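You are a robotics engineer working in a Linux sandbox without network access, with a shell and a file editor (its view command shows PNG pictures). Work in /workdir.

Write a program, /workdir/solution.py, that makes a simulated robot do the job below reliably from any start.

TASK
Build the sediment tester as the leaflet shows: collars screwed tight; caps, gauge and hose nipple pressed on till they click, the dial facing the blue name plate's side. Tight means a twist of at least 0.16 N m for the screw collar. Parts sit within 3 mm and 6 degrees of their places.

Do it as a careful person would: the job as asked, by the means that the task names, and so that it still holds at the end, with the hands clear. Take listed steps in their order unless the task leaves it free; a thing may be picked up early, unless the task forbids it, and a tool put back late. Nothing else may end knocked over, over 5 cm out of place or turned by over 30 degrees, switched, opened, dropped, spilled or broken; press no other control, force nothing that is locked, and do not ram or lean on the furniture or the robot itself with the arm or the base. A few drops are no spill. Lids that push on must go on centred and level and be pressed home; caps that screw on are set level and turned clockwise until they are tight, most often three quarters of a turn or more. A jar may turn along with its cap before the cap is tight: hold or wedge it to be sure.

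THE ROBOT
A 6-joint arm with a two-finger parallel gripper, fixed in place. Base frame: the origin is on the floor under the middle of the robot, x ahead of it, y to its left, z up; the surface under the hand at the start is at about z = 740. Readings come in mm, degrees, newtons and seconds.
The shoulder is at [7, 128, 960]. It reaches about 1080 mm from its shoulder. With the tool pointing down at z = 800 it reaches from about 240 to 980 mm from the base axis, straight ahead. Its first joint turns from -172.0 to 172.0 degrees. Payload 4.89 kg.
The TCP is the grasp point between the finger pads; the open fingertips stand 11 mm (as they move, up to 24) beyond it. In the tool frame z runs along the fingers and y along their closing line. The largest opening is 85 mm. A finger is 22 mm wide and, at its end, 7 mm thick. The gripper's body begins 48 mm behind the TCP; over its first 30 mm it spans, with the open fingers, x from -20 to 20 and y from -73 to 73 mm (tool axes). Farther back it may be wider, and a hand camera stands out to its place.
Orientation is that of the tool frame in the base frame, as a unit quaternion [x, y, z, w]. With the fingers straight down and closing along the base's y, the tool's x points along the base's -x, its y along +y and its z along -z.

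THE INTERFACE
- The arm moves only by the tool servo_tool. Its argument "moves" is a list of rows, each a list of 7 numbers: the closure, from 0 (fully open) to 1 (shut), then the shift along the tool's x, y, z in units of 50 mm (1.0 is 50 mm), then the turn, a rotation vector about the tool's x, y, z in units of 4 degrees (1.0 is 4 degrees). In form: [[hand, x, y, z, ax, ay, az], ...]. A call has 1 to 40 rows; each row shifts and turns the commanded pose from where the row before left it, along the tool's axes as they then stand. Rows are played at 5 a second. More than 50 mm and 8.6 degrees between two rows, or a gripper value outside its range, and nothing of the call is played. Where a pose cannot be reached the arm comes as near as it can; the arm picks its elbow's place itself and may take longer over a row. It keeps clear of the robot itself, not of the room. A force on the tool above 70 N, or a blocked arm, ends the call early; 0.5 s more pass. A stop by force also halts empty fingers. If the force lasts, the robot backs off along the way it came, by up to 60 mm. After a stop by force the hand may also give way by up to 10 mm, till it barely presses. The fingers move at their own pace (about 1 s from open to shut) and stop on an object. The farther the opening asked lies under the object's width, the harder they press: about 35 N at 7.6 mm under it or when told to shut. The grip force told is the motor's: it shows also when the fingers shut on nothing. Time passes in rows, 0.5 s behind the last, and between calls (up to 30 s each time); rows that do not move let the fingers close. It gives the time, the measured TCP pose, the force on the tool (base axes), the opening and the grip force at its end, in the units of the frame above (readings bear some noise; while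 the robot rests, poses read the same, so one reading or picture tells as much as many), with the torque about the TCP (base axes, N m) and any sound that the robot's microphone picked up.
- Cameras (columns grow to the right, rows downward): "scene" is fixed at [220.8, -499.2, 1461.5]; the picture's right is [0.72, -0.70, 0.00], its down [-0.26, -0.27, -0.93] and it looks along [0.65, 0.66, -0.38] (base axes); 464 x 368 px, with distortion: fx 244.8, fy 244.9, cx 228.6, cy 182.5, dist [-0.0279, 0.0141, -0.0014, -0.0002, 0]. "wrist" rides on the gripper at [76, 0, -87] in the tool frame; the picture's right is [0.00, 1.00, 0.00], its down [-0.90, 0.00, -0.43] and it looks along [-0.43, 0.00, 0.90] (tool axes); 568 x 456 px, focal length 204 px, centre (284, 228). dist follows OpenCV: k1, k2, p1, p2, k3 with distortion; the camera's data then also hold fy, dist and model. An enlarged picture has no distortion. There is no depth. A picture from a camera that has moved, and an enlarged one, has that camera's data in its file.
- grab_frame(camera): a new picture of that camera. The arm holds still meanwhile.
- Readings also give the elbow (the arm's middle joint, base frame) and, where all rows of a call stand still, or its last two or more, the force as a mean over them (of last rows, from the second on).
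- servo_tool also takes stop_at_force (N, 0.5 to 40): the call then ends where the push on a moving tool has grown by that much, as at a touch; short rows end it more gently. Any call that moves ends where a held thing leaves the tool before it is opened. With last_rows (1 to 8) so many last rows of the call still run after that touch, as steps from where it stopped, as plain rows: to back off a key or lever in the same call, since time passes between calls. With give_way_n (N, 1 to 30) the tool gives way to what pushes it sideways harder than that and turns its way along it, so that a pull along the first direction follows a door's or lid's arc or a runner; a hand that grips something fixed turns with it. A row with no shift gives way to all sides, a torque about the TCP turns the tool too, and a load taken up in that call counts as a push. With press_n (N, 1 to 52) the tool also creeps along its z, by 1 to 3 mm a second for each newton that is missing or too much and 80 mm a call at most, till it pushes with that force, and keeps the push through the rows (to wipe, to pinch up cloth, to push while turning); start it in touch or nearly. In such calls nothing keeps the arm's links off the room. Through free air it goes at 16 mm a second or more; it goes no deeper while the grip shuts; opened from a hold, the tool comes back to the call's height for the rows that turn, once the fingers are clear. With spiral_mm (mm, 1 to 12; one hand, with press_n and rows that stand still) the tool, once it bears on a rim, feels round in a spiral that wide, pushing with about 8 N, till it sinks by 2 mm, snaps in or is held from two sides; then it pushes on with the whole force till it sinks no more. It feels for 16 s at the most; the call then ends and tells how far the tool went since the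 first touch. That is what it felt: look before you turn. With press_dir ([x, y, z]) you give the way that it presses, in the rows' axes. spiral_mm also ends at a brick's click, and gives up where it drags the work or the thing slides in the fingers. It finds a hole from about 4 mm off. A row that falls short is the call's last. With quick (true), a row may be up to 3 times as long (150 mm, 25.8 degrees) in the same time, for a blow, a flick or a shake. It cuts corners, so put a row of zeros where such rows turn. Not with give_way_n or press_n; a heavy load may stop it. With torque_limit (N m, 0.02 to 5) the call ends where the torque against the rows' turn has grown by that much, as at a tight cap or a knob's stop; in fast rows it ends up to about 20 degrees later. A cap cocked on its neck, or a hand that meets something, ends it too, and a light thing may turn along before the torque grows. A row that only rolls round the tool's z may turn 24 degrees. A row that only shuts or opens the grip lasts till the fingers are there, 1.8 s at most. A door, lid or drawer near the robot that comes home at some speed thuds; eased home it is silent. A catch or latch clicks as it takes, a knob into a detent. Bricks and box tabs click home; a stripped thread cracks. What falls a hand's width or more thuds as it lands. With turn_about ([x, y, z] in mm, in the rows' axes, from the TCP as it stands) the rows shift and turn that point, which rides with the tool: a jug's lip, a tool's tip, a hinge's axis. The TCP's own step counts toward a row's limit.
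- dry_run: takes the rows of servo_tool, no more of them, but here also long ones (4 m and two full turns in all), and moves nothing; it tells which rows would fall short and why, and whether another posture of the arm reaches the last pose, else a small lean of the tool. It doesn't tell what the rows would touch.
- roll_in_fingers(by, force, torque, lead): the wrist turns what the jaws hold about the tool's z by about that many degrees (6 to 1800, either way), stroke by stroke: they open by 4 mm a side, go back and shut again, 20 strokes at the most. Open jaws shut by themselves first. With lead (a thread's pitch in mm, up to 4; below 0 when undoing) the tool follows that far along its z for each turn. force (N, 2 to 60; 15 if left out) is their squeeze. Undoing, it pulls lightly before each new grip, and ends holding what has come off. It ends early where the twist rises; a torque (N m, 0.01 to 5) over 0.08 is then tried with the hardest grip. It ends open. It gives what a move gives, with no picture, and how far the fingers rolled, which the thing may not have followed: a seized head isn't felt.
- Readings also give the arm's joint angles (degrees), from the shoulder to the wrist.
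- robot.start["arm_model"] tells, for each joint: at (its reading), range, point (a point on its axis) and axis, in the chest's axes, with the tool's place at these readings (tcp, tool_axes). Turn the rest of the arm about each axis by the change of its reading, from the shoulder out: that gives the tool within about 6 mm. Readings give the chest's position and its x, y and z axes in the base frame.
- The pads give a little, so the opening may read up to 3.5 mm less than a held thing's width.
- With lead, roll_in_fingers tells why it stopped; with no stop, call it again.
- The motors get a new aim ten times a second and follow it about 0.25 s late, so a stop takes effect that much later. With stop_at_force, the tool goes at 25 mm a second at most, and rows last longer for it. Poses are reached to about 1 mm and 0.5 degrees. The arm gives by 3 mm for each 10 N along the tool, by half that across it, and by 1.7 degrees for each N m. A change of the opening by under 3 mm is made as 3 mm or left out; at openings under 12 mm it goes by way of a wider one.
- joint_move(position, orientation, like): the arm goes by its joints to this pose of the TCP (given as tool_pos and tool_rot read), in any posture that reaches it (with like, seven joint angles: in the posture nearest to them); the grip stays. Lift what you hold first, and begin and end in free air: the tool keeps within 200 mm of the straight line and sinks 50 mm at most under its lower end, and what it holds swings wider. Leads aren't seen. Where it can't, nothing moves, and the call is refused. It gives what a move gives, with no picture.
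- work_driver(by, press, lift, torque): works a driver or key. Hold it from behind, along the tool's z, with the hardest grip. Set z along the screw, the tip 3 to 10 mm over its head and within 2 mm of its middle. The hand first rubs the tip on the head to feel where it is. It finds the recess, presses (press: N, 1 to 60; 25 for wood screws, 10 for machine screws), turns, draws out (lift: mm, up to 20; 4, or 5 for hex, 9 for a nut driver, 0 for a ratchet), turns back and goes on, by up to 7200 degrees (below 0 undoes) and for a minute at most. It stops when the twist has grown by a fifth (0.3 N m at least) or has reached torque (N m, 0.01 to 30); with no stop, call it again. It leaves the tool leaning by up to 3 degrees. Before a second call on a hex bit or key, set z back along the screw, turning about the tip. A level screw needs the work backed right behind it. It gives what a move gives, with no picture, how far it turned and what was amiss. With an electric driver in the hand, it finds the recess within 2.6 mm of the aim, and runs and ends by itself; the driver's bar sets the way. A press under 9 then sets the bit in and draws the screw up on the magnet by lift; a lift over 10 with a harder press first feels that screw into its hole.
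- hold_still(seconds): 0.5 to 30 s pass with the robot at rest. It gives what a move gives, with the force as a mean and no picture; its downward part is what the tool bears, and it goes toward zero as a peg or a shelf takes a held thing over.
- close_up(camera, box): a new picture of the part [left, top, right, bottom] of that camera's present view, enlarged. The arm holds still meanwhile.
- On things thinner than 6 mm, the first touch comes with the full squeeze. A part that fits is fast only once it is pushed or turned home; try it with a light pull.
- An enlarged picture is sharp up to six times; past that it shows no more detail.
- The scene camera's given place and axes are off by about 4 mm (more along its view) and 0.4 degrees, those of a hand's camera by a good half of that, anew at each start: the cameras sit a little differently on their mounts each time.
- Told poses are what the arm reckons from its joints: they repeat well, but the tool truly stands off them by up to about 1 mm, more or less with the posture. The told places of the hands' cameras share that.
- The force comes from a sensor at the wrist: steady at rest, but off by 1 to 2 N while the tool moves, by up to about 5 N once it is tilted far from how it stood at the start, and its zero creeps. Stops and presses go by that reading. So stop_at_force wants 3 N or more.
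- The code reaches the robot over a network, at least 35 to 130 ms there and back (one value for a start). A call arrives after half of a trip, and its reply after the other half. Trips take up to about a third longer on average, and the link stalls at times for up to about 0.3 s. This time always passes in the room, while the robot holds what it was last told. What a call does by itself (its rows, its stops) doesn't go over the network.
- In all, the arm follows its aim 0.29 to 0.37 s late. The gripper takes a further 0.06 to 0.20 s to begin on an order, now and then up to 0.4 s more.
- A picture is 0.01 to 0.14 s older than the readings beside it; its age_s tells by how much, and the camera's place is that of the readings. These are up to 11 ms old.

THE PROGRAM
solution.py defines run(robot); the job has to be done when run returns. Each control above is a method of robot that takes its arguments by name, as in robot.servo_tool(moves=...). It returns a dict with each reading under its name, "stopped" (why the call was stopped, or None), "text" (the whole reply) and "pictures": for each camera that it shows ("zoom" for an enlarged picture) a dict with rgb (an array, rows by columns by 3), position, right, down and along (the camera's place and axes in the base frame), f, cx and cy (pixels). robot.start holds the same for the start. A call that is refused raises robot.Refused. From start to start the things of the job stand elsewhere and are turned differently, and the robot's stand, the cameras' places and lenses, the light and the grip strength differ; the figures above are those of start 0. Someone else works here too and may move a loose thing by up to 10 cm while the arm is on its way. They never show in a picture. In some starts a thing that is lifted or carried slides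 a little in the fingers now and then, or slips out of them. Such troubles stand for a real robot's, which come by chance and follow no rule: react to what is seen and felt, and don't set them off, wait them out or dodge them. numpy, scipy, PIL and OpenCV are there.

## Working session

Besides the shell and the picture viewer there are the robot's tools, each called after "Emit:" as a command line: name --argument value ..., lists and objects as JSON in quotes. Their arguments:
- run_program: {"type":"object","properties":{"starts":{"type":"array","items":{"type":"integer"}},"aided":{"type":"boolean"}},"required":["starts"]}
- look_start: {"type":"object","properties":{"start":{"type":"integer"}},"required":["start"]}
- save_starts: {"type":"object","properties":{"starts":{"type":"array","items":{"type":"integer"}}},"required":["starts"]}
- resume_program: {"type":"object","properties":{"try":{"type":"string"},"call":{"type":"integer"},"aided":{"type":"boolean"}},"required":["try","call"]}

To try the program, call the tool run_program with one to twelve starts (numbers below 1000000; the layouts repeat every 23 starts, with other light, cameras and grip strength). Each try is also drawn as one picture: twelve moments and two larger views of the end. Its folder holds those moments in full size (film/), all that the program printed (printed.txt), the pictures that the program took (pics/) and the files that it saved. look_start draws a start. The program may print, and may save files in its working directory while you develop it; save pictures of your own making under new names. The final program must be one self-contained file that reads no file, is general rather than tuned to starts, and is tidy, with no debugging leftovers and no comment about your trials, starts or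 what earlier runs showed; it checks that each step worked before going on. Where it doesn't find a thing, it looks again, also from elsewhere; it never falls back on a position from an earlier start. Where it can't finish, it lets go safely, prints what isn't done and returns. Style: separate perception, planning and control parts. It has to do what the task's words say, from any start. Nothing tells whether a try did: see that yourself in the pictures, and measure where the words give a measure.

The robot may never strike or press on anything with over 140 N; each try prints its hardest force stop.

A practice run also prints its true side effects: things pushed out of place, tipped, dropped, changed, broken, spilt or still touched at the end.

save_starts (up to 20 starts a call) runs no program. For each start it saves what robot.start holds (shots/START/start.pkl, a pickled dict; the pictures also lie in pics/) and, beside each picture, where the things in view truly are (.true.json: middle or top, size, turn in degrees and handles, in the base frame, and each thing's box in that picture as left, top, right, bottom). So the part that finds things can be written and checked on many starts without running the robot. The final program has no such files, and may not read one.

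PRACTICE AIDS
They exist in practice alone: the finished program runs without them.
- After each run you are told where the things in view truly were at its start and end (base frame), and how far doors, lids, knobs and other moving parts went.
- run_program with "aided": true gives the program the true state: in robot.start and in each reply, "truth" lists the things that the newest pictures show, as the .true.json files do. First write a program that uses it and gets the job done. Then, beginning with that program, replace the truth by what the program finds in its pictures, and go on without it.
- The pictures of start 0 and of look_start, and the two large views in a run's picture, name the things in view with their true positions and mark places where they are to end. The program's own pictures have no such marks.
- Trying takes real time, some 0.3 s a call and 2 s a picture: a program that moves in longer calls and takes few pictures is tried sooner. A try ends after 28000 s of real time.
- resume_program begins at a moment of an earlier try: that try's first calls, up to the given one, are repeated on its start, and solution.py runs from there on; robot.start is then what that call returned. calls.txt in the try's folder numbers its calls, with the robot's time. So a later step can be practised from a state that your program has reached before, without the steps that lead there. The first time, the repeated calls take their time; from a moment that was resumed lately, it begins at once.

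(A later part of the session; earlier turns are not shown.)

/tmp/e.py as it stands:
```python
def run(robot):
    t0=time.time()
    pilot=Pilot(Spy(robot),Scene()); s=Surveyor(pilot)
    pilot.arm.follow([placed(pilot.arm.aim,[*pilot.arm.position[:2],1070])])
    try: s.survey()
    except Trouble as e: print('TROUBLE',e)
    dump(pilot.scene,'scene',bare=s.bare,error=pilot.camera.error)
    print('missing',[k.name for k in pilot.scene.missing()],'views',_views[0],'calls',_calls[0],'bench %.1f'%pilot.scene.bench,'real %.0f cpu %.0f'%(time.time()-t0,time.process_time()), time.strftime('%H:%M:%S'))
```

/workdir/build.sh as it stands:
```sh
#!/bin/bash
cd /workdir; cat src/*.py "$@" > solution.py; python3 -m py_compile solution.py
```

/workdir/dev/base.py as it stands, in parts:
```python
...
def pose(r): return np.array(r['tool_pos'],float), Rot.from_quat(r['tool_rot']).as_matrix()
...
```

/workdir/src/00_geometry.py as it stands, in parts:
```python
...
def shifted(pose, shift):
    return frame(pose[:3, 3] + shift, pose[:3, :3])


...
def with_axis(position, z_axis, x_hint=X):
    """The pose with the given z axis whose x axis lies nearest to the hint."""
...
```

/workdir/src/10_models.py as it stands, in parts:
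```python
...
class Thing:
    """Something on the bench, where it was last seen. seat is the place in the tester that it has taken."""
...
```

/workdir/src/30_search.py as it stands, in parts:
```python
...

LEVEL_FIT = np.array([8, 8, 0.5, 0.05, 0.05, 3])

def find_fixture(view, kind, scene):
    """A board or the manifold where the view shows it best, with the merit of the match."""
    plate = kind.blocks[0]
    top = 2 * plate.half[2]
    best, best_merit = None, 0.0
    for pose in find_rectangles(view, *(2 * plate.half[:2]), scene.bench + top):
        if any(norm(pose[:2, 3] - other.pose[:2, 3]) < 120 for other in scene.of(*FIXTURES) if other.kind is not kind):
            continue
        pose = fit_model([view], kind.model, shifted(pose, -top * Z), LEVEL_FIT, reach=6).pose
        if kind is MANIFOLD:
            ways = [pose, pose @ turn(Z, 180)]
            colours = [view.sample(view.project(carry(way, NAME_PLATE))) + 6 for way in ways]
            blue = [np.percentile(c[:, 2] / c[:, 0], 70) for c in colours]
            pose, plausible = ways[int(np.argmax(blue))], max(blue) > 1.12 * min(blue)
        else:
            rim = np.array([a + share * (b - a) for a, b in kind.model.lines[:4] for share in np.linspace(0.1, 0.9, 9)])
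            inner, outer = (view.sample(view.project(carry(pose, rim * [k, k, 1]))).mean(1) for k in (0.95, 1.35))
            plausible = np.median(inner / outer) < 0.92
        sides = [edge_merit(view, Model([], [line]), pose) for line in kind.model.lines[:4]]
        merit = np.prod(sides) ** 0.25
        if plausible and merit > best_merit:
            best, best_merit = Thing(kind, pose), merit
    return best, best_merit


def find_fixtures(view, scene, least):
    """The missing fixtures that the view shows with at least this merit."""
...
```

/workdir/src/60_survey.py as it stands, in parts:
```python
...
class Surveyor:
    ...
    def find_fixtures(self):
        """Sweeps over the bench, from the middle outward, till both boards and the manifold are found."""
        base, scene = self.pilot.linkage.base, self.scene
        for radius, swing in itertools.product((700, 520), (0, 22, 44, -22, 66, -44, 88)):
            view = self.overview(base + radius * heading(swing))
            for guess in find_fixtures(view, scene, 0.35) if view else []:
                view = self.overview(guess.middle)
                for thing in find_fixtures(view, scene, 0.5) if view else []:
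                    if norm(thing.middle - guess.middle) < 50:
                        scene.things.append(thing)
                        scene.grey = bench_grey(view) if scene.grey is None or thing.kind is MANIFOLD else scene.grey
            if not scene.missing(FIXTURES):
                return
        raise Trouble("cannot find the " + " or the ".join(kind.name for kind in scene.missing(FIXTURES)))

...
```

```bash
cd /workdir && python3 - <<'E'
p='/workdir/src/30_search.py'; s=open(p).read()
s=s.replace("LEVEL_FIT = np.array([8, 8, 0.5, 0.05, 0.05, 3])","LEVEL_FIT, ROUGH_FIT = np.array([8, 8, 0.5, 0.05, 0.05, 3]), np.array([8, 8, 4, 0.4, 0.4, 3])")
s=s.replace("shifted(pose, -top * Z), LEVEL_FIT, reach=6)","shifted(pose, -top * Z), ROUGH_FIT, reach=6)")
s=s.replace("            best, best_merit = Thing(kind, pose), merit\n    return best, best_merit\n\n\ndef find_fixtures","            best, best_merit = Thing(kind, with_axis((*pose[:2, 3], scene.bench), Z, pose[:3, 0])), merit\n    return best, best_merit\n\n\ndef find_fixtures")
open(p,'w').write(s)
p='/workdir/src/60_survey.py'; s=open(p).read()
s=s.replace("find_fixtures(view, scene, 0.5)","find_fixtures(view, scene, 0.44)")
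open(p,'w').write(s)
E
./build.sh dev/debug.py /tmp/e.py
```

```text
(no output)
```

Emit:
run_program --starts '[1]'

```text
start 1: the program ran to its end; ended at 120 s after 66 calls; force stops 0; side effects: none; picture: runs/023_start1/film.png
truly, at the start (base frame, mm): tester manifold middle [728.0, 233.0, 780.0], turned -135.0 degrees; pad support middle [514.0, 658.0, 752.0], turned 3.0 degrees; cotton pad middle [327.0, 507.0, 771.0], turned -46.0 degrees; filter funnel middle [924.0, 146.0, 797.0], turned -45.0 degrees; pad support middle [539.0, 569.0, 752.0], turned 41.0 degrees; cotton pad middle [374.0, 459.0, 771.0], turned -46.0 degrees; filter funnel middle [984.0, 86.0, 797.0], turned -45.0 degrees; pad support middle [572.0, 467.0, 752.0], turned -117.0 degrees; cotton pad middle [422.0, 410.0, 771.0], turned -46.0 degrees; filter funnel middle [1044.0, 26.0, 797.0], turned -45.0 degrees; screw collar middle [873.0, 95.0, 774.0], turned -45.0 degrees; dust cap middle [378.0, 558.0, 766.0], turned -46.0 degrees; screw collar middle [933.0, 35.0, 774.0], turned -45.0 degrees; dust cap middle [426.0, 509.0, 766.0], turned -46.0 degrees; screw collar middle [993.0, -25.0, 774.0], turned -45.0 degrees; dust cap middle [473.0, 461.0, 766.0], turned -46.0 degrees
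truly, at the end (base frame, mm): tester manifold middle [728.0, 233.0, 780.0], turned -135.0 degrees; pad support middle [514.0, 658.0, 752.0], turned 3.0 degrees; cotton pad middle [327.0, 507.0, 771.0], turned -46.0 degrees; filter funnel middle [924.0, 146.0, 797.0], turned -45.0 degrees; pad support middle [539.0, 569.0, 752.0], turned 41.0 degrees; cotton pad middle [374.0, 459.0, 771.0], turned -46.0 degrees; filter funnel middle [984.0, 86.0, 797.0], turned -45.0 degrees; pad support middle [572.0, 467.0, 752.0], turned -117.0 degrees; cotton pad middle [422.0, 410.0, 771.0], turned -46.0 degrees; filter funnel middle [1044.0, 26.0, 797.0], turned -45.0 degrees; screw collar middle [873.0, 95.0, 774.0], turned -45.0 degrees; dust cap middle [378.0, 558.0, 766.0], turned -46.0 degrees; screw collar middle [933.0, 35.0, 774.0], turned -45.0 degrees; dust cap middle [426.0, 509.0, 766.0], turned -46.0 degrees; screw collar middle [993.0, -25.0, 774.0], turned -45.0 degrees; dust cap middle [473.0, 461.0, 766.0], turned -46.0 degrees
missing [] views 45 calls 66 bench 740.0 real 168 cpu 65 06:38:26
```

```bash
cd /workdir && grep -E "^(IDENT|CAL)" runs/023_start1/log.txt | cut -c1-90
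```

```text
IDENT v8 pad support [571.1 464.2 751.9] tilt 45 dir -38 merit 0.57 1.8s
IDENT v9 None merit 0.00 2.1s
IDENT v10 pad support [389.4 482.8 779.1] tilt 92 dir -92 merit 0.07 2.3s
IDENT v11 pad support [513.8 654.7 752.2] tilt 0 dir 0 merit 1.07 1.7s
IDENT v12 cotton pad [374.2 455.5 771.3] tilt 0 dir -0 merit 0.88 2.2s
IDENT v13 pad support [573.  466.6 751.9] tilt 45 dir -38 merit 1.09 2.1s
CAL 7 [ 2.26 -0.08  0.08] [-0.26  0.08  0.09] [373.42 458.67 770.02] 0.5394498976226161
IDENT v22 dust cap [472.2 461.3 766. ] tilt 0 dir 0 merit 0.72 0.6s
IDENT v23 dust cap [424.6 509.8 766.1] tilt 0 dir -0 merit 0.68 0.6s
IDENT v24 dust cap [376.9 558.3 766.1] tilt 0 dir 0 merit 0.59 0.6s
IDENT v25 pad support [570.3 468.  751.9] tilt 45 dir -38 merit 0.86 2.1s
IDENT v26 pad support [537.7 569.5 751.9] tilt 45 dir 20 merit 0.54 1.9s
IDENT v27 pad support [561.  466.4 771.8] tilt 47 dir -37 merit 0.55 4.8s
IDENT v28 cotton pad [373.3 459.3 771.2] tilt 0 dir 0 merit 0.91 2.7s
IDENT v29 cotton pad [420.9 410.9 771.2] tilt 0 dir 0 merit 0.92 2.6s
IDENT v30 pad support [513.3 659.1 752.4] tilt 0 dir -0 merit 0.99 1.8s
IDENT v31 pad support [527.  578.7 751.9] tilt 43 dir -5 merit 0.24 1.9s
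IDENT v32 cotton pad [325.6 507.8 771.2] tilt 0 dir 0 merit 0.86 2.8s
IDENT v33 pad support [362.4 457.6 751.9] tilt 44 dir -4 merit 0.35 4.3s
IDENT v34 pad support [538. 569. 752.] tilt 45 dir 20 merit 0.92 2.2s
IDENT v36 screw collar [993.7 -24.  773.8] tilt 0 dir 0 merit 0.74 0.8s
IDENT v37 filter funnel [924.2 147.2 797.4] tilt 0 dir -0 merit 0.78 0.8s
IDENT v38 filter funnel [984.4  87.1 797.5] tilt 0 dir -0 merit 0.76 1.6s
IDENT v39 filter funnel [1044.7   26.9  797.5] tilt 0 dir -0 merit 0.72 1.4s
IDENT v40 screw collar [933.4  36.1 773.9] tilt 0 dir -0 merit 0.76 0.8s
IDENT v41 screw collar [873.2  96.1 773.9] tilt 0 dir -0 merit 0.73 0.9s
IDENT v42 hose nipple [828. -35. 749.] tilt 91 dir 146 merit 0.57 1.9s
IDENT v43 vacuum gauge [774.3   6.  748.9] tilt 90 dir 107 merit 0.48 2.0s
IDENT v44 hose nipple [827.5 -34.6 748.9] tilt 90 dir 146 merit 0.53 2.3s
IDENT v45 vacuum gauge [771.1   5.6 748.9] tilt 92 dir 93 merit 0.50 2.0s
```

```bash
cd /workdir && for r in 016 017 018 019; do echo == $r; sed -n '/^def letgo/,$p' runs/${r}_start0/solution.py | tail -n +3 | cut -c1-210 | tail -16; done 2>/dev/null | head -60; sed -n '/^def creep/,/^def grasp_at/p' runs/020_start0/solution.py
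```

```text
== 016
    log('J',arm.joints,arm.reply["joints allow a turn about the tool's z of"])
    def look():
        v=cam.view(B+20*Z,90); f=fit_model([v],COLLAR,frame([*B[:2],arm.position[2]-42.6]),np.array([.5,.5,5,1,1,.01]),blockers=[(FUNNEL,frame([*B[:2],826.2]))],reach=3); log('COL',f.pose[:3,3]-B,f.pose[:3,2],f
    look()
    for stroke in range(4):
        arm.grip(63)
        back=arm.joints[5]+150
        arm.follow([arm.aim@turn(Z,-back*k/4) for k in (1,2,3,4)],swing=20)
        log('J',arm.joints)
        arm.grip(0); log('GRIP',arm.opening)
        for k in range(5):
            arm.follow([arm.aim@turn(Z,60)],swing=8,press_n=5,torque_limit=.25)
            log('TURN',stroke,k,arm.joints[5],arm.position,arm.reply['wrist_torque'],arm.reply['text'][:0])
            if arm.reply['stopped']: break
        look()
        if arm.reply['stopped']: break
== 017
    log('J',arm.joints,list(arm.reply.keys()))
    def look():
        v=cam.view(B+20*Z,90); f=fit_model([v],COLLAR,frame([*B[:2],arm.position[2]-42.6]),np.array([.5,.5,5,1,1,.01]),blockers=[(FUNNEL,frame([*B[:2],826.2]))],reach=3); log('COL',f.pose[:3,3]-B,f.pose[:3,2],f
    look()
    for stroke in range(4):
        arm.grip(63)
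        back=arm.joints[5]+150
        arm.follow([arm.aim@turn(Z,-back*k/4) for k in (1,2,3,4)],swing=20)
        log('J',arm.joints)
        arm.grip(0); log('GRIP',arm.opening)
        for k in range(5):
            arm.follow([arm.aim@turn(Z,60)],swing=8,press_n=5,torque_limit=.25)
            log('TURN',stroke,k,arm.joints[5],arm.position,arm.reply['wrist_torque'],arm.reply['text'][:0])
            if arm.reply['stopped']: break
        look()
        if arm.reply['stopped']: break
== 018
def run(robot):
    setup(robot)
    arm.follow([shifted(arm.aim,1.5*Z)@turn(Z,30)],swing=6)
    for k in range(45):
        arm.follow([arm.aim@turn(Z,3)],swing=3,rest=1)
        log('TURN',k,arm.joints[5],arm.position[2],arm.reply['wrist_torque'],arm.force)
        if k==12 or (arm.reply['wrist_torque'][2]>.25 and 'done' not in dir()):
            done=1
            arm.rest(2); arm.grip(63); arm.grip(0)
        if 'crack' in arm.reply['text']: break
== 019
def run(robot):
    setup(robot)
    arm.follow([shifted(arm.aim,1.5*Z)@turn(Z,30)],swing=6)
    for k in range(45):
        arm.follow([arm.aim@turn(Z,3)],swing=3,rest=1)
        log('TURN',k,arm.joints[5],arm.position[2],arm.reply['wrist_torque'],arm.force)
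        if k==12 or (arm.reply['wrist_torque'][2]>.25 and 'done' not in dir()):
            done=1
            arm.rest(2); arm.grip(63); arm.grip(0)
        if 'crack' in arm.reply['text']: break
def creep(n,H,P):
    for k in range(n):
        arm.follow([shifted(arm.aim,-1.2*Z)],rest=1)
        log('CREEP',k,carry(arm.pose,H[:3,3])-P,arm.force,arm.clicked)
        if arm.force[2]>38: break
    arm.follow([shifted(arm.aim,arm.force[2]*.3*Z)],step=3)
    for k in range(3):
        arm.follow([shifted(arm.aim,.8*Z)],rest=1); log('PULL',carry(arm.pose,H[:3,3])-P,arm.force)
    arm.follow([shifted(arm.aim,-2.4*Z)],step=3)
def grasp_at(m,T,g,w,extra=10):
```

```bash
cd /workdir && grep -E "^(TURN|COL|GRIP)" runs/017_start0/log.txt | cut -c1-100 | tail -14; grep TURN runs/019_start0/log.txt | awk '{printf "%s:%s:%s%s ", $2,$3,$7,$8}' | cut -c1-900; echo; grep CREEP runs/020_start0/log.txt | head -14 | cut -c1-90; grep -m2 "TURN" -B1 runs/017_start0/log.txt | cut -c1-250
```

```text
TURN 0 3 90.0 [603.2 293.3 860. ] [-0.03, 0.04, 0.03] 
TURN 0 4 149.6 [603.6 293.  859.5] [0.06, 0.08, 0.03] 
COL [-0.2  -0.22 -4.72] [ 0.01 -0.    1.  ] 0.7790055248618785
GRIP 55.2
TURN 1 0 -90.0 [603.5 292.9 857.9] [0.01, 0.07, 0.03] 
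TURN 1 1 -29.8 [603.6 293.1 857.4] [-0.15, 0.03, 0.03] 
TURN 1 2 30.3 [603.6 293.  856.9] [-0.12, 0.05, 0.02] 
TURN 1 3 89.9 [603.5 292.6 856.6] [-0.03, 0.2, 0.05] 
TURN 1 4 150.1 [603.4 292.6 856.1] [0.04, 0.16, 0.01] 
COL [-0.02 -0.19 -7.1 ] [0.01 0.   1.  ] 0.7374301675977654
GRIP 55.2
TURN 2 0 -90.0 [603.5 292.5 853.9] [-0.07, 0.0, 0.02] 
TURN 2 1 -34.6 [603.2 292.7 853.4] [-0.16, -0.08, -0.3] 
COL [ 0.15  0.   -7.84] [-0. -0.  1.] 0.8192090395480226
0:-57.1:0.05][ 1:-54.1:0.09][-0.4 2:-51.1:0.1][0. 3:-48.3:0.14][0. 4:-45.4:0.18][ 5:-42.4:0.2][0.3 6:-39.3:0.26][-1.1 7:-36.3:0.21][-0.5 8:-33.3:0.12][0.8 9:-30.7:0.3][ 10:-27.5:0.29][-0.2 11:-24.6:0.37][-0.4 12:-22.7:0.93][-2.6 13:-20.4:1.1][-1.5 14:-16.8:0.89][-0.7 15:-13.5:0.81][-2.5 16:-10.3:0.75][-2.1 17:-7.3:0.67][-1.8 18:-4.1:0.53][-1.8 19:-0.7:0.39][-2.3 20:2.7:0.12][ 21:5.3:0.38][ 22:7.2:0.97][ 23:9.7:1.11][-2.2 24:13.4:0.88][ 25:16.6:0.79][-1. 26:19.6:0.77][ 27:22.8:0.66][ 28:26.1:0.49][ 29:29.2:0.38][ 30:32.7:0.09][ 31:35.4:0.36][-0.1 32:37.3:1.0][ 33:40.0:1.08][-1. 34:43.6:0.89][ 35:46.5:0.87][-0.5 36:49.8:0.78][-0.6 37:52.8:0.65][-0.5 38:56.0:0.5][-0.3 39:59.6:0.33][-0.8 40:62.8:0.08][-0.2 41:65.3:0.32][ 42:67.2:0.98][-0.8 43:70.1:1.12][-0.5 44:73.5:0.94][-0.7 

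CREEP 0 [ 0.11  0.17 -7.  ] [-0.2  0.5  4.8] False
CREEP 1 [ 0.21  0.17 -7.1 ] [-0.5  0.1  6.7] False
CREEP 2 [ 0.46  0.16 -7.1 ] [-1.   0.   8.9] False
CREEP 3 [ 1.02  0.09 -7.09] [-0.5  1.  13.1] False
CREEP 4 [ 1.42  0.19 -7.09] [-2.2 -0.1 15.5] False
CREEP 5 [ 1.27  0.18 -7.19] [-0.6 -0.6 16.8] False
CREEP 6 [ 0.87  0.01 -8.29] [-1.9  0.8 17.8] False
CREEP 7 [ 0.9   0.19 -8.3 ] [-1.7 -1.7 19.7] False
CREEP 8 [ 1.01  0.04 -8.29] [-2.1  1.  21.9] False
CREEP 9 [ 1.15  0.18 -8.29] [-3.1 -2.  26.6] False
CREEP 10 [ 1.21  0.04 -8.29] [-3.4  0.8 28.4] False
CREEP 11 [ 1.23  0.17 -8.39] [-2.4 -0.5 30.3] False
CREEP 12 [ 1.33  0.27 -8.49] [-2.6 -0.9 32.4] False
CREEP 13 [ 1.39 -0.1  -8.69] [-3.2 -0.9 33.7] False
   #5 t176 [603.5 292.6 861.8] F [-1.1 -0.2  4.5] Tz 0.04 w 55.2 33.9
TURN 0 0 -90.2 [603.5 292.6 861.8] [-0.02, 0.05, 0.04] 
   #6 t179 [603.2 292.7 861.1] F [-0.5  0.2  5.2] Tz 0.04 w 55.2 33.6
TURN 0 1 -30.2 [603.2 292.7 861.1] [-0.08, 0.14, 0.04] 
```

```bash
cd /workdir && ls && wc -l src/*.py dev/*.py && cat build.sh && cat src/00_geometry.py src/10_models.py
```

```text
__pycache__
build.sh
dev
pics
runs
shots
solution.py
src
start0
  100 src/00_geometry.py
  251 src/10_models.py
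   35 src/15_hand.py
  215 src/20_fit.py
  303 src/30_search.py
  233 src/40_plan.py
  168 src/50_arm.py
  128 src/60_survey.py
   60 dev/base.py
   56 dev/debug.py
   45 dev/exp.py
   14 dev/idv.py
   58 dev/meas.py
    9 dev/mont.py
   33 dev/off.py
    7 dev/sv.py
 1715 total
#!/bin/bash
cd /workdir; cat src/*.py "$@" > solution.py; python3 -m py_compile solution.py
"""Assembles the milk sediment tester as its leaflet shows.

Sections: geometry, part models, perception, planning, control, the job.
Lengths are in mm, angles in degrees, poses are 4 x 4 matrices in the base frame.
"""
import functools
import itertools

import cv2
import numpy as np
from scipy.optimize import least_squares
from scipy.spatial.transform import Rotation

# =============================================================================
# Geometry
# =============================================================================

X, Y, Z = np.eye(3)


def unit(v):
    v = np.asarray(v, float)
    return v / np.maximum(np.linalg.norm(v, axis=-1, keepdims=True), 1e-12)


def norm(v):
    return float(np.linalg.norm(v))


def frame(position=(0, 0, 0), rotation=None):
    pose = np.eye(4)
    pose[:3, 3] = position
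    if rotation is not None:
        pose[:3, :3] = rotation
    return pose


def turn(axis, degrees):
    """The pose that turns about an axis through the origin."""
    return frame(rotation=Rotation.from_rotvec(unit(axis) * np.radians(degrees)).as_matrix())


def inverse(pose):
    return frame(-pose[:3, :3].T @ pose[:3, 3], pose[:3, :3].T)


def carry(pose, points):
    return np.asarray(points, float) @ pose[:3, :3].T + pose[:3, 3]


def shifted(pose, shift):
    return frame(pose[:3, 3] + shift, pose[:3, :3])


def placed(pose, position):
    return frame(position, pose[:3, :3])


def heading(degrees):
    return np.array([np.cos(np.radians(degrees)), np.sin(np.radians(degrees)), 0.0])


def bearing(v):
    return float(np.degrees(np.arctan2(v[1], v[0])))


def wrap(degrees):
    return (degrees + 180.0) % 360.0 - 180.0


def angle_between(a, b):
    return float(np.degrees(np.arccos(np.clip(unit(a) @ unit(b), -1, 1))))


def flat(v):
    return np.array([v[0], v[1], 0.0])


def rotation_between(a, b):
    """Rotation vector (degrees, in a's axes) that takes pose a's axes to pose b's."""
    return Rotation.from_matrix(a[:3, :3].T @ b[:3, :3]).as_rotvec(degrees=True)


def blend(a, b, share):
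    step = Rotation.from_rotvec(rotation_between(a, b) * share, degrees=True).as_matrix()
    return frame(a[:3, 3] + share * (b[:3, 3] - a[:3, 3]), a[:3, :3] @ step)


def with_axis(position, z_axis, x_hint=X):
    """The pose with the given z axis whose x axis lies nearest to the hint."""
    z = unit(z_axis)
    if norm(np.cross(z, x_hint)) < 1e-3:
        x_hint = Y if abs(z[1]) < 0.9 else Z
    y = unit(np.cross(z, x_hint))
    return frame(position, np.column_stack([np.cross(y, z), y, z]))


def tool_down(position, yaw, lean=0.0):
    """Fingers down and the camera facing along yaw; lean swings the fingertips that way."""
    return frame(position) @ turn(Z, yaw) @ turn(Y, 180 - lean)


# =============================================================================
# Part models
# =============================================================================

class Solid:
    """A body of revolution about z, given by its closed (radius, height) profile.

    rings are the profile corners that show as edges, walls the profile sides that show as outlines.
    """

    def __init__(self, profile, rings=(), walls=(), pose=None):
        self.profile = np.array(profile, float)
        self.rings, self.walls = rings, walls
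        self.pose = np.eye(4) if pose is None else pose
        self.low = self.profile[:, 1].min()
        grid = np.round((self.profile - [0, self.low]) * 10).astype(np.int32) + [5, 5]
        section = np.zeros((grid[:, 1].max() + 6, grid[:, 0].max() + 6), np.uint8)
        cv2.fillPoly(section, [grid], 1)
        section[:, :6] = section[:, 6:7]
        self.section = cv2.erode(section, np.ones((5, 5), np.uint8), borderType=cv2.BORDER_REPLICATE) > 0

    def contains(self, points):
        local = carry(inverse(self.pose), points)
        col = (np.hypot(local[..., 0], local[..., 1]) * 10 + 5.5).astype(int)
        row = np.floor((local[..., 2] - self.low) * 10 + 5.5).astype(int)
        rows, cols = self.section.shape
        return self.section[np.clip(row, 0, rows - 1), np.minimum(col, cols - 1)]

    def edges(self, eye, spacing):
        """Points and tangents of the edges that may show from the eye."""
        eye = carry(inverse(self.pose), eye)
        points, tangents = [np.zeros((0, 3))], [np.zeros((0, 3))]
        for r, z in self.profile[list(self.rings)]:
            a = np.linspace(0, 2 * np.pi, max(12, int(2 * np.pi * r / spacing)), endpoint=False)
            points.append(np.column_stack([r * np.cos(a), r * np.sin(a), np.full_like(a, z)]))
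            tangents.append(np.column_stack([-np.sin(a), np.cos(a), 0 * a]))
        for i in self.walls:
            (r0, z0), (r1, z1) = self.profile[i], self.profile[i + 1]
            cosine = (r0 + (eye[2] - z0) * (r1 - r0) / (z1 - z0)) / max(np.hypot(*eye[:2]), 1e-6)
            if abs(cosine) >= 1:
                continue
            count = max(2, int(abs(z1 - z0) / spacing))
            share = ((np.arange(count) + 0.5) / count)[:, None]
            for sign in (-1, 1):
                out = heading(bearing(eye) + sign * np.degrees(np.arccos(cosine)))
                a, b = r0 * out + z0 * Z, r1 * out + z1 * Z
                points.append(a + share * (b - a))
                tangents.append(np.tile(unit(b - a), (count, 1)))
        return carry(self.pose, np.vstack(points)), np.vstack(tangents) @ self.pose[:3, :3].T

    def surface(self, spacing):
        """Points spread over the body's skin."""
        points = []
        for a, b in zip(self.profile[:-1], self.profile[1:]):
            for r, z in np.linspace(a, b, int(norm(b - a) / spacing) + 2)[:-1]:
                t = np.linspace(0, 2 * np.pi, 4 * int(np.pi * r / spacing / 2) + 4, endpoint=False)
                points.append(np.column_stack([r * np.cos(t), r * np.sin(t), np.full_like(t, z)]))
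        return carry(self.pose, np.vstack(points))


class Model:
    """A rigid thing's looks: solids, straight edges, rings of dark dots as (radius, height), cores that only hide."""

    def __init__(self, solids, lines=(), dots=(), cores=()):
        self.solids, self.cores, self.dots = list(solids), list(cores), np.array(dots, float).reshape(-1, 2)
        self.lines = [np.array(line, float) for line in lines]
        self.skin = np.vstack([s.surface(3.0) for s in self.solids] + self.lines)
        self.middle = (self.skin.min(0) + self.skin.max(0)) / 2
        self.span = 2 * float(np.linalg.norm(self.skin - self.middle, axis=1).max())

    def contains(self, points):
        inside = np.zeros(points.shape[:-1], bool)
        for solid in self.solids + self.cores:
            inside |= solid.contains(points)
        return inside

    def edges(self, eye, spacing):
        found = [s.edges(eye, spacing) for s in self.solids]
        for a, b in self.lines:
            count = max(2, int(norm(b - a) / spacing / 1.5))
            share = ((np.arange(count) + 0.5) / count)[:, None]
            found.append((a + share * (b - a), np.tile(unit(b - a), (count, 1))))
        return np.vstack([f[0] for f in found]), np.vstack([f[1] for f in found])


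def rectangle(x0, x1, y0, y1, z):
    corners = [(x0, y0, z), (x1, y0, z), (x1, y1, z), (x0, y1, z)]
    return [(corners[i], corners[(i + 1) % 4]) for i in range(4)]


class Block:
    """The room that something takes up: a box, or a cylinder about z, given by its half sizes."""

    def __init__(self, pose, half, is_round=False):
        self.pose, self.half, self.is_round = pose, np.array(half, float), is_round
        self.to_local = inverse(pose)
        self.extent = np.abs(pose[:3, :3]) @ (self.half[[0, 0, 1]] if is_round else self.half)

    def moved(self, pose):
        return Block(pose @ self.pose, self.half, self.is_round)

    def distance(self, points):
        local = np.abs(carry(self.to_local, points))
        if self.is_round:
            local = np.stack([np.hypot(local[..., 0], local[..., 1]), local[..., 2]], -1)
        over = local - self.half
        return np.linalg.norm(np.maximum(over, 0), axis=-1) + np.minimum(over.max(-1), 0)

    def contains(self, points):
        return self.distance(points) < -0.4

    def corners(self):
        if self.is_round:
            foot = [self.half[0] * heading(a) for a in range(0, 360, 15)]
        else:
            foot = [self.half * (x, y, 0) for x in (-1, 1) for y in (-1, 1)]
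        return carry(self.pose, [point + side * self.half[-1] * Z for point in foot for side in (-1, 1)])


def cylinder(radius, z0, z1, pose=np.eye(4)):
    return Block(pose @ frame((0, 0, (z0 + z1) / 2)), (radius, (z1 - z0) / 2), True)


def box(length, width, z0, z1, x=0.0):
    return Block(frame((x, 0, (z0 + z1) / 2)), (length / 2, width / 2, (z1 - z0) / 2))


class Grip:
    """Where the jaws can close on a part: across a centre, on two lines of contact of some half length.

    bites tell how far the fingertips may go beyond the centre; cost ranks the grips of one part.
    """

    def __init__(self, centre, closing, width, line, half, bites, cost=0.0):
        self.centre, self.closing, self.width = np.array(centre, float), closing, width
        self.line, self.half, self.bites, self.cost = line, half, bites, cost


class Kind:
    """A kind of thing: its looks, the room it takes, its grips and the ways it comes to rest.

    tilts are the angles (about its x) at which it lies on a flat top, perch is its height in its place on a board.
    """

    def __init__(self, name, model, blocks, colour=None, count=1, grips=(), tilts=(), perch=None, is_round=True):
        self.name, self.model, self.blocks, self.colour, self.count = name, model, blocks, colour, count
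        self.grips, self.perch, self.is_round = grips, perch, is_round
        self.rests = [frame(-carry(turn(X, tilt), model.skin)[:, 2].min() * Z) @ turn(X, tilt) for tilt in tilts]
        self.spins = np.array([turn(Z, a) for a in range(0, 360, 15 if is_round else 360)])


def board(name, length, width):
    top, foot = (rectangle(-length / 2, length / 2, -width / 2, width / 2, z) for z in (BOARD_TOP, 0))
    block = box(length, width, 0, BOARD_TOP)
    return Kind(name, Model([], top + foot, cores=[block]), [block], is_round=False)


# Each part has z along its axis, pointing up once it is fitted. Its origin is the middle
# of the face that it is fitted by, or of the shoulder above its stem.
SUPPORT = Kind(
    "pad support",
    Model([Solid([(0, -14), (4.5, -14), (6, -12.5), (6, 0), (19, 0), (19, 10.4), (17.1, 10.4), (16.3, 9.2), (16.3, 8.9),
                  (0, 8.9)], rings=(1, 4, 5, 6), walls=(2, 4))], dots=[(3.4 * ring, 8.9) for ring in range(5)]),
    [cylinder(19, 0, 10.4), cylinder(6, -14, 0)], "steel", 3, tilts=(0, 44, 90, 180), perch=0,
    grips=[Grip((0, 0, 5.2), Y, 38, Z, 5.2, (6, 3, 1))])
PAD = Kind(
    "cotton pad", Model([Solid([(0, 0), (15.95, 0), (15.95, 2), (0, 2)], rings=(1, 2))]),
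    [cylinder(16, 0, 2)], "white", 3, tilts=(0,), perch=10,
    grips=[Grip((0, 0, 1), Y, 32, Z, 1, (3.5,))])
FUNNEL = Kind(
    "filter funnel",
    Model([Solid([(19.6, 0), (22, 0), (22, 9), (16.5, 9), (16.5, 75), (14.4, 75), (14.4, 5), (19.6, 5)],
                 rings=(1, 2, 4, 5), walls=(1, 3))]),
    [cylinder(22, 0, 9), cylinder(16.5, 9, 75)], "amber", 3, tilts=(0, 94.8, 180),
    grips=[Grip((0, 0, 54), Y, 33, Z, 20, (12, 7)), Grip((0, 0, 38), Y, 33, Z, 20, (9, 4), 0.5)])
COLLAR = Kind(
    "screw collar",
    Model([Solid([(22.6, 0), (27.8, 0), (27.8, 26.5), (27, 27.5), (17.25, 27.5), (17.25, 24.5), (22.6, 24.5)],
                 rings=(0, 1, 3, 4), walls=(1,))]),
    [cylinder(27.8, 0, 27.5)], "blue", 3, tilts=(0, 90, 180),
    grips=[Grip((0, 0, 17), Y, 55.5, Z, 10, (7, 3, -1, -3))])
CAP = Kind(
    "dust cap",
    Model([Solid([(17, 0), (20, 0), (20, 11), (19, 12), (0, 12), (0, 8), (17, 8)], rings=(0, 1, 2, 3), walls=(1,))]),
    [cylinder(20, 0, 12)], "green", 3, tilts=(0, 90, 180),
    grips=[Grip((0, 0, 6), Y, 40, Z, 5, (6, 3, 0))])
NIPPLE = Kind(
    "hose nipple",
    Model([Solid([(0, -11), (2.8, -11), (4, -9), (4, 0), (9, 0), (9, 14), (6, 14), (4.2, 21), (5.8, 21), (4.2, 28),
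                  (5.8, 28), (4.2, 35), (0, 35)], rings=(1, 4, 5, 8, 10, 11), walls=(2, 4, 6, 8, 10))]),
    [cylinder(9, 0, 14), cylinder(4, -11, 0), cylinder(5.8, 14, 35)], "white", tilts=(90,), perch=0,
    grips=[Grip((0, 0, 7), Y, 18, Z, 7, (6, 4, 2)), Grip((0, 0, 29), Y, 11.6, Z, 4, (5,), 4)]
    + [Grip((0, 0, 12), carry(turn(Y, skew), Z), 46.5, Y, 3, (6,), 4 + abs(skew) / 5) for skew in (0, -12, 12, -24, 24)])
# The gauge's dial looks along its -y.
DIAL = frame((0, 0, 32)) @ turn(X, 90)
GAUGE_FACE = carry(DIAL, [radius * heading(a) + 9 * Z for radius in (6, 12) for a in range(0, 360, 30)])
NUT = [8.08 * heading(30 + 60 * i) for i in range(6)]
GAUGE = Kind(
    "vacuum gauge",
    Model([Solid([(0, -9), (18.5, -9), (20, -7.5), (20, 7.5), (18.5, 9), (0, 9)], rings=(2, 3), walls=(2,), pose=DIAL),
           Solid([(0, -11), (2.8, -11), (4, -9), (4, 0), (7, 0), (7, 13), (0, 13)], rings=(1,), walls=(2,))],
          lines=[(c, c + 12 * Z) for c in NUT] + [(NUT[i - 1], NUT[i]) for i in range(6)]),
    [cylinder(20, -9, 9, DIAL), cylinder(8, 0, 12), cylinder(4, -11, 0)], "black and white",
    tilts=(90, -90), perch=0, is_round=False,
    grips=[Grip((0, 0, 32), carry(turn(Y, a), X), 40, Y, 7.5, (6, 4, 2)) for a in range(0, 360, 15)]
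    + [Grip((0, 0, 32), side * Y, 18, Z, 15, (8,)) for side in (-1, 1)])
PARTS = (SUPPORT, PAD, FUNNEL, COLLAR, CAP, GAUGE, NIPPLE)

BENCH_HEIGHT, BOARD_TOP = 740.0, 20.0
PAD_BOARD, FUNNEL_BOARD = board("pad board", 218, 210), board("funnel board", 250, 210)

# The manifold has its origin on the bench, x toward the pump port and the name plate on the -y side.
STATIONS = [frame((x, 0, 80)) for x in (0, -90, 90)]
PORTS = {GAUGE: frame((-158, 0, 58)), NIPPLE: frame((158, 0, 58))}
PLATE_TOP = 8.0
BOSS_PROFILE = [(0, -30), (9, -30), (9, -22), (22, -18), (22, -2), (20.5, 0), (7.8, 0), (6.7, -1.05), (6.7, -15), (0, -15)]
PORT_PROFILE = [(0, -15), (9.5, -15), (9.5, 0), (5.5, 0), (4.5, -1.1), (4.5, -12), (0, -12)]
BOSS, PORT = Model([Solid(BOSS_PROFILE, rings=(4, 5, 6, 7))]), Model([Solid(PORT_PROFILE, rings=(2, 3, 4))])
PIPE = cylinder(14, -178, 178, frame((0, 0, 34)) @ turn(Y, 90))
MANIFOLD = Kind(
    "manifold",
    Model([Solid(BOSS_PROFILE, rings=(4, 7), pose=pose) for pose in STATIONS]
          + [Solid(PORT_PROFILE, rings=(2, 4), pose=pose) for pose in PORTS.values()],
          rectangle(-180, 180, -45, 45, PLATE_TOP), cores=[PIPE]),
    [box(360, 90, 0, PLATE_TOP), PIPE] + [box(14, 36, 0, 36, x) for x in (-135, 135)]
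    + [cylinder(22, -40, 0, pose) for pose in STATIONS] + [cylinder(9.5, -20, 0, pose) for pose in PORTS.values()],
    is_round=False)
NAME_PLATE = np.array([(x, y, PLATE_TOP) for x in range(-90, 91, 4) for y in (-39, -35, -31)], float)
BOARDS = (PAD_BOARD, FUNNEL_BOARD)
FIXTURES = (*BOARDS, MANIFOLD)


class Thing:
    """Something on the bench, where it was last seen. seat is the place in the tester that it has taken."""

    def __init__(self, kind, pose):
        self.kind, self.pose, self.seat = kind, pose, None

    @property
    def middle(self):
        return carry(self.pose, self.kind.model.middle)

    @property
    def tilt(self):
        return angle_between(self.pose[:3, 2], Z)

    @property
    def blocks(self):
        return [block.moved(self.pose) for block in self.kind.blocks]
```

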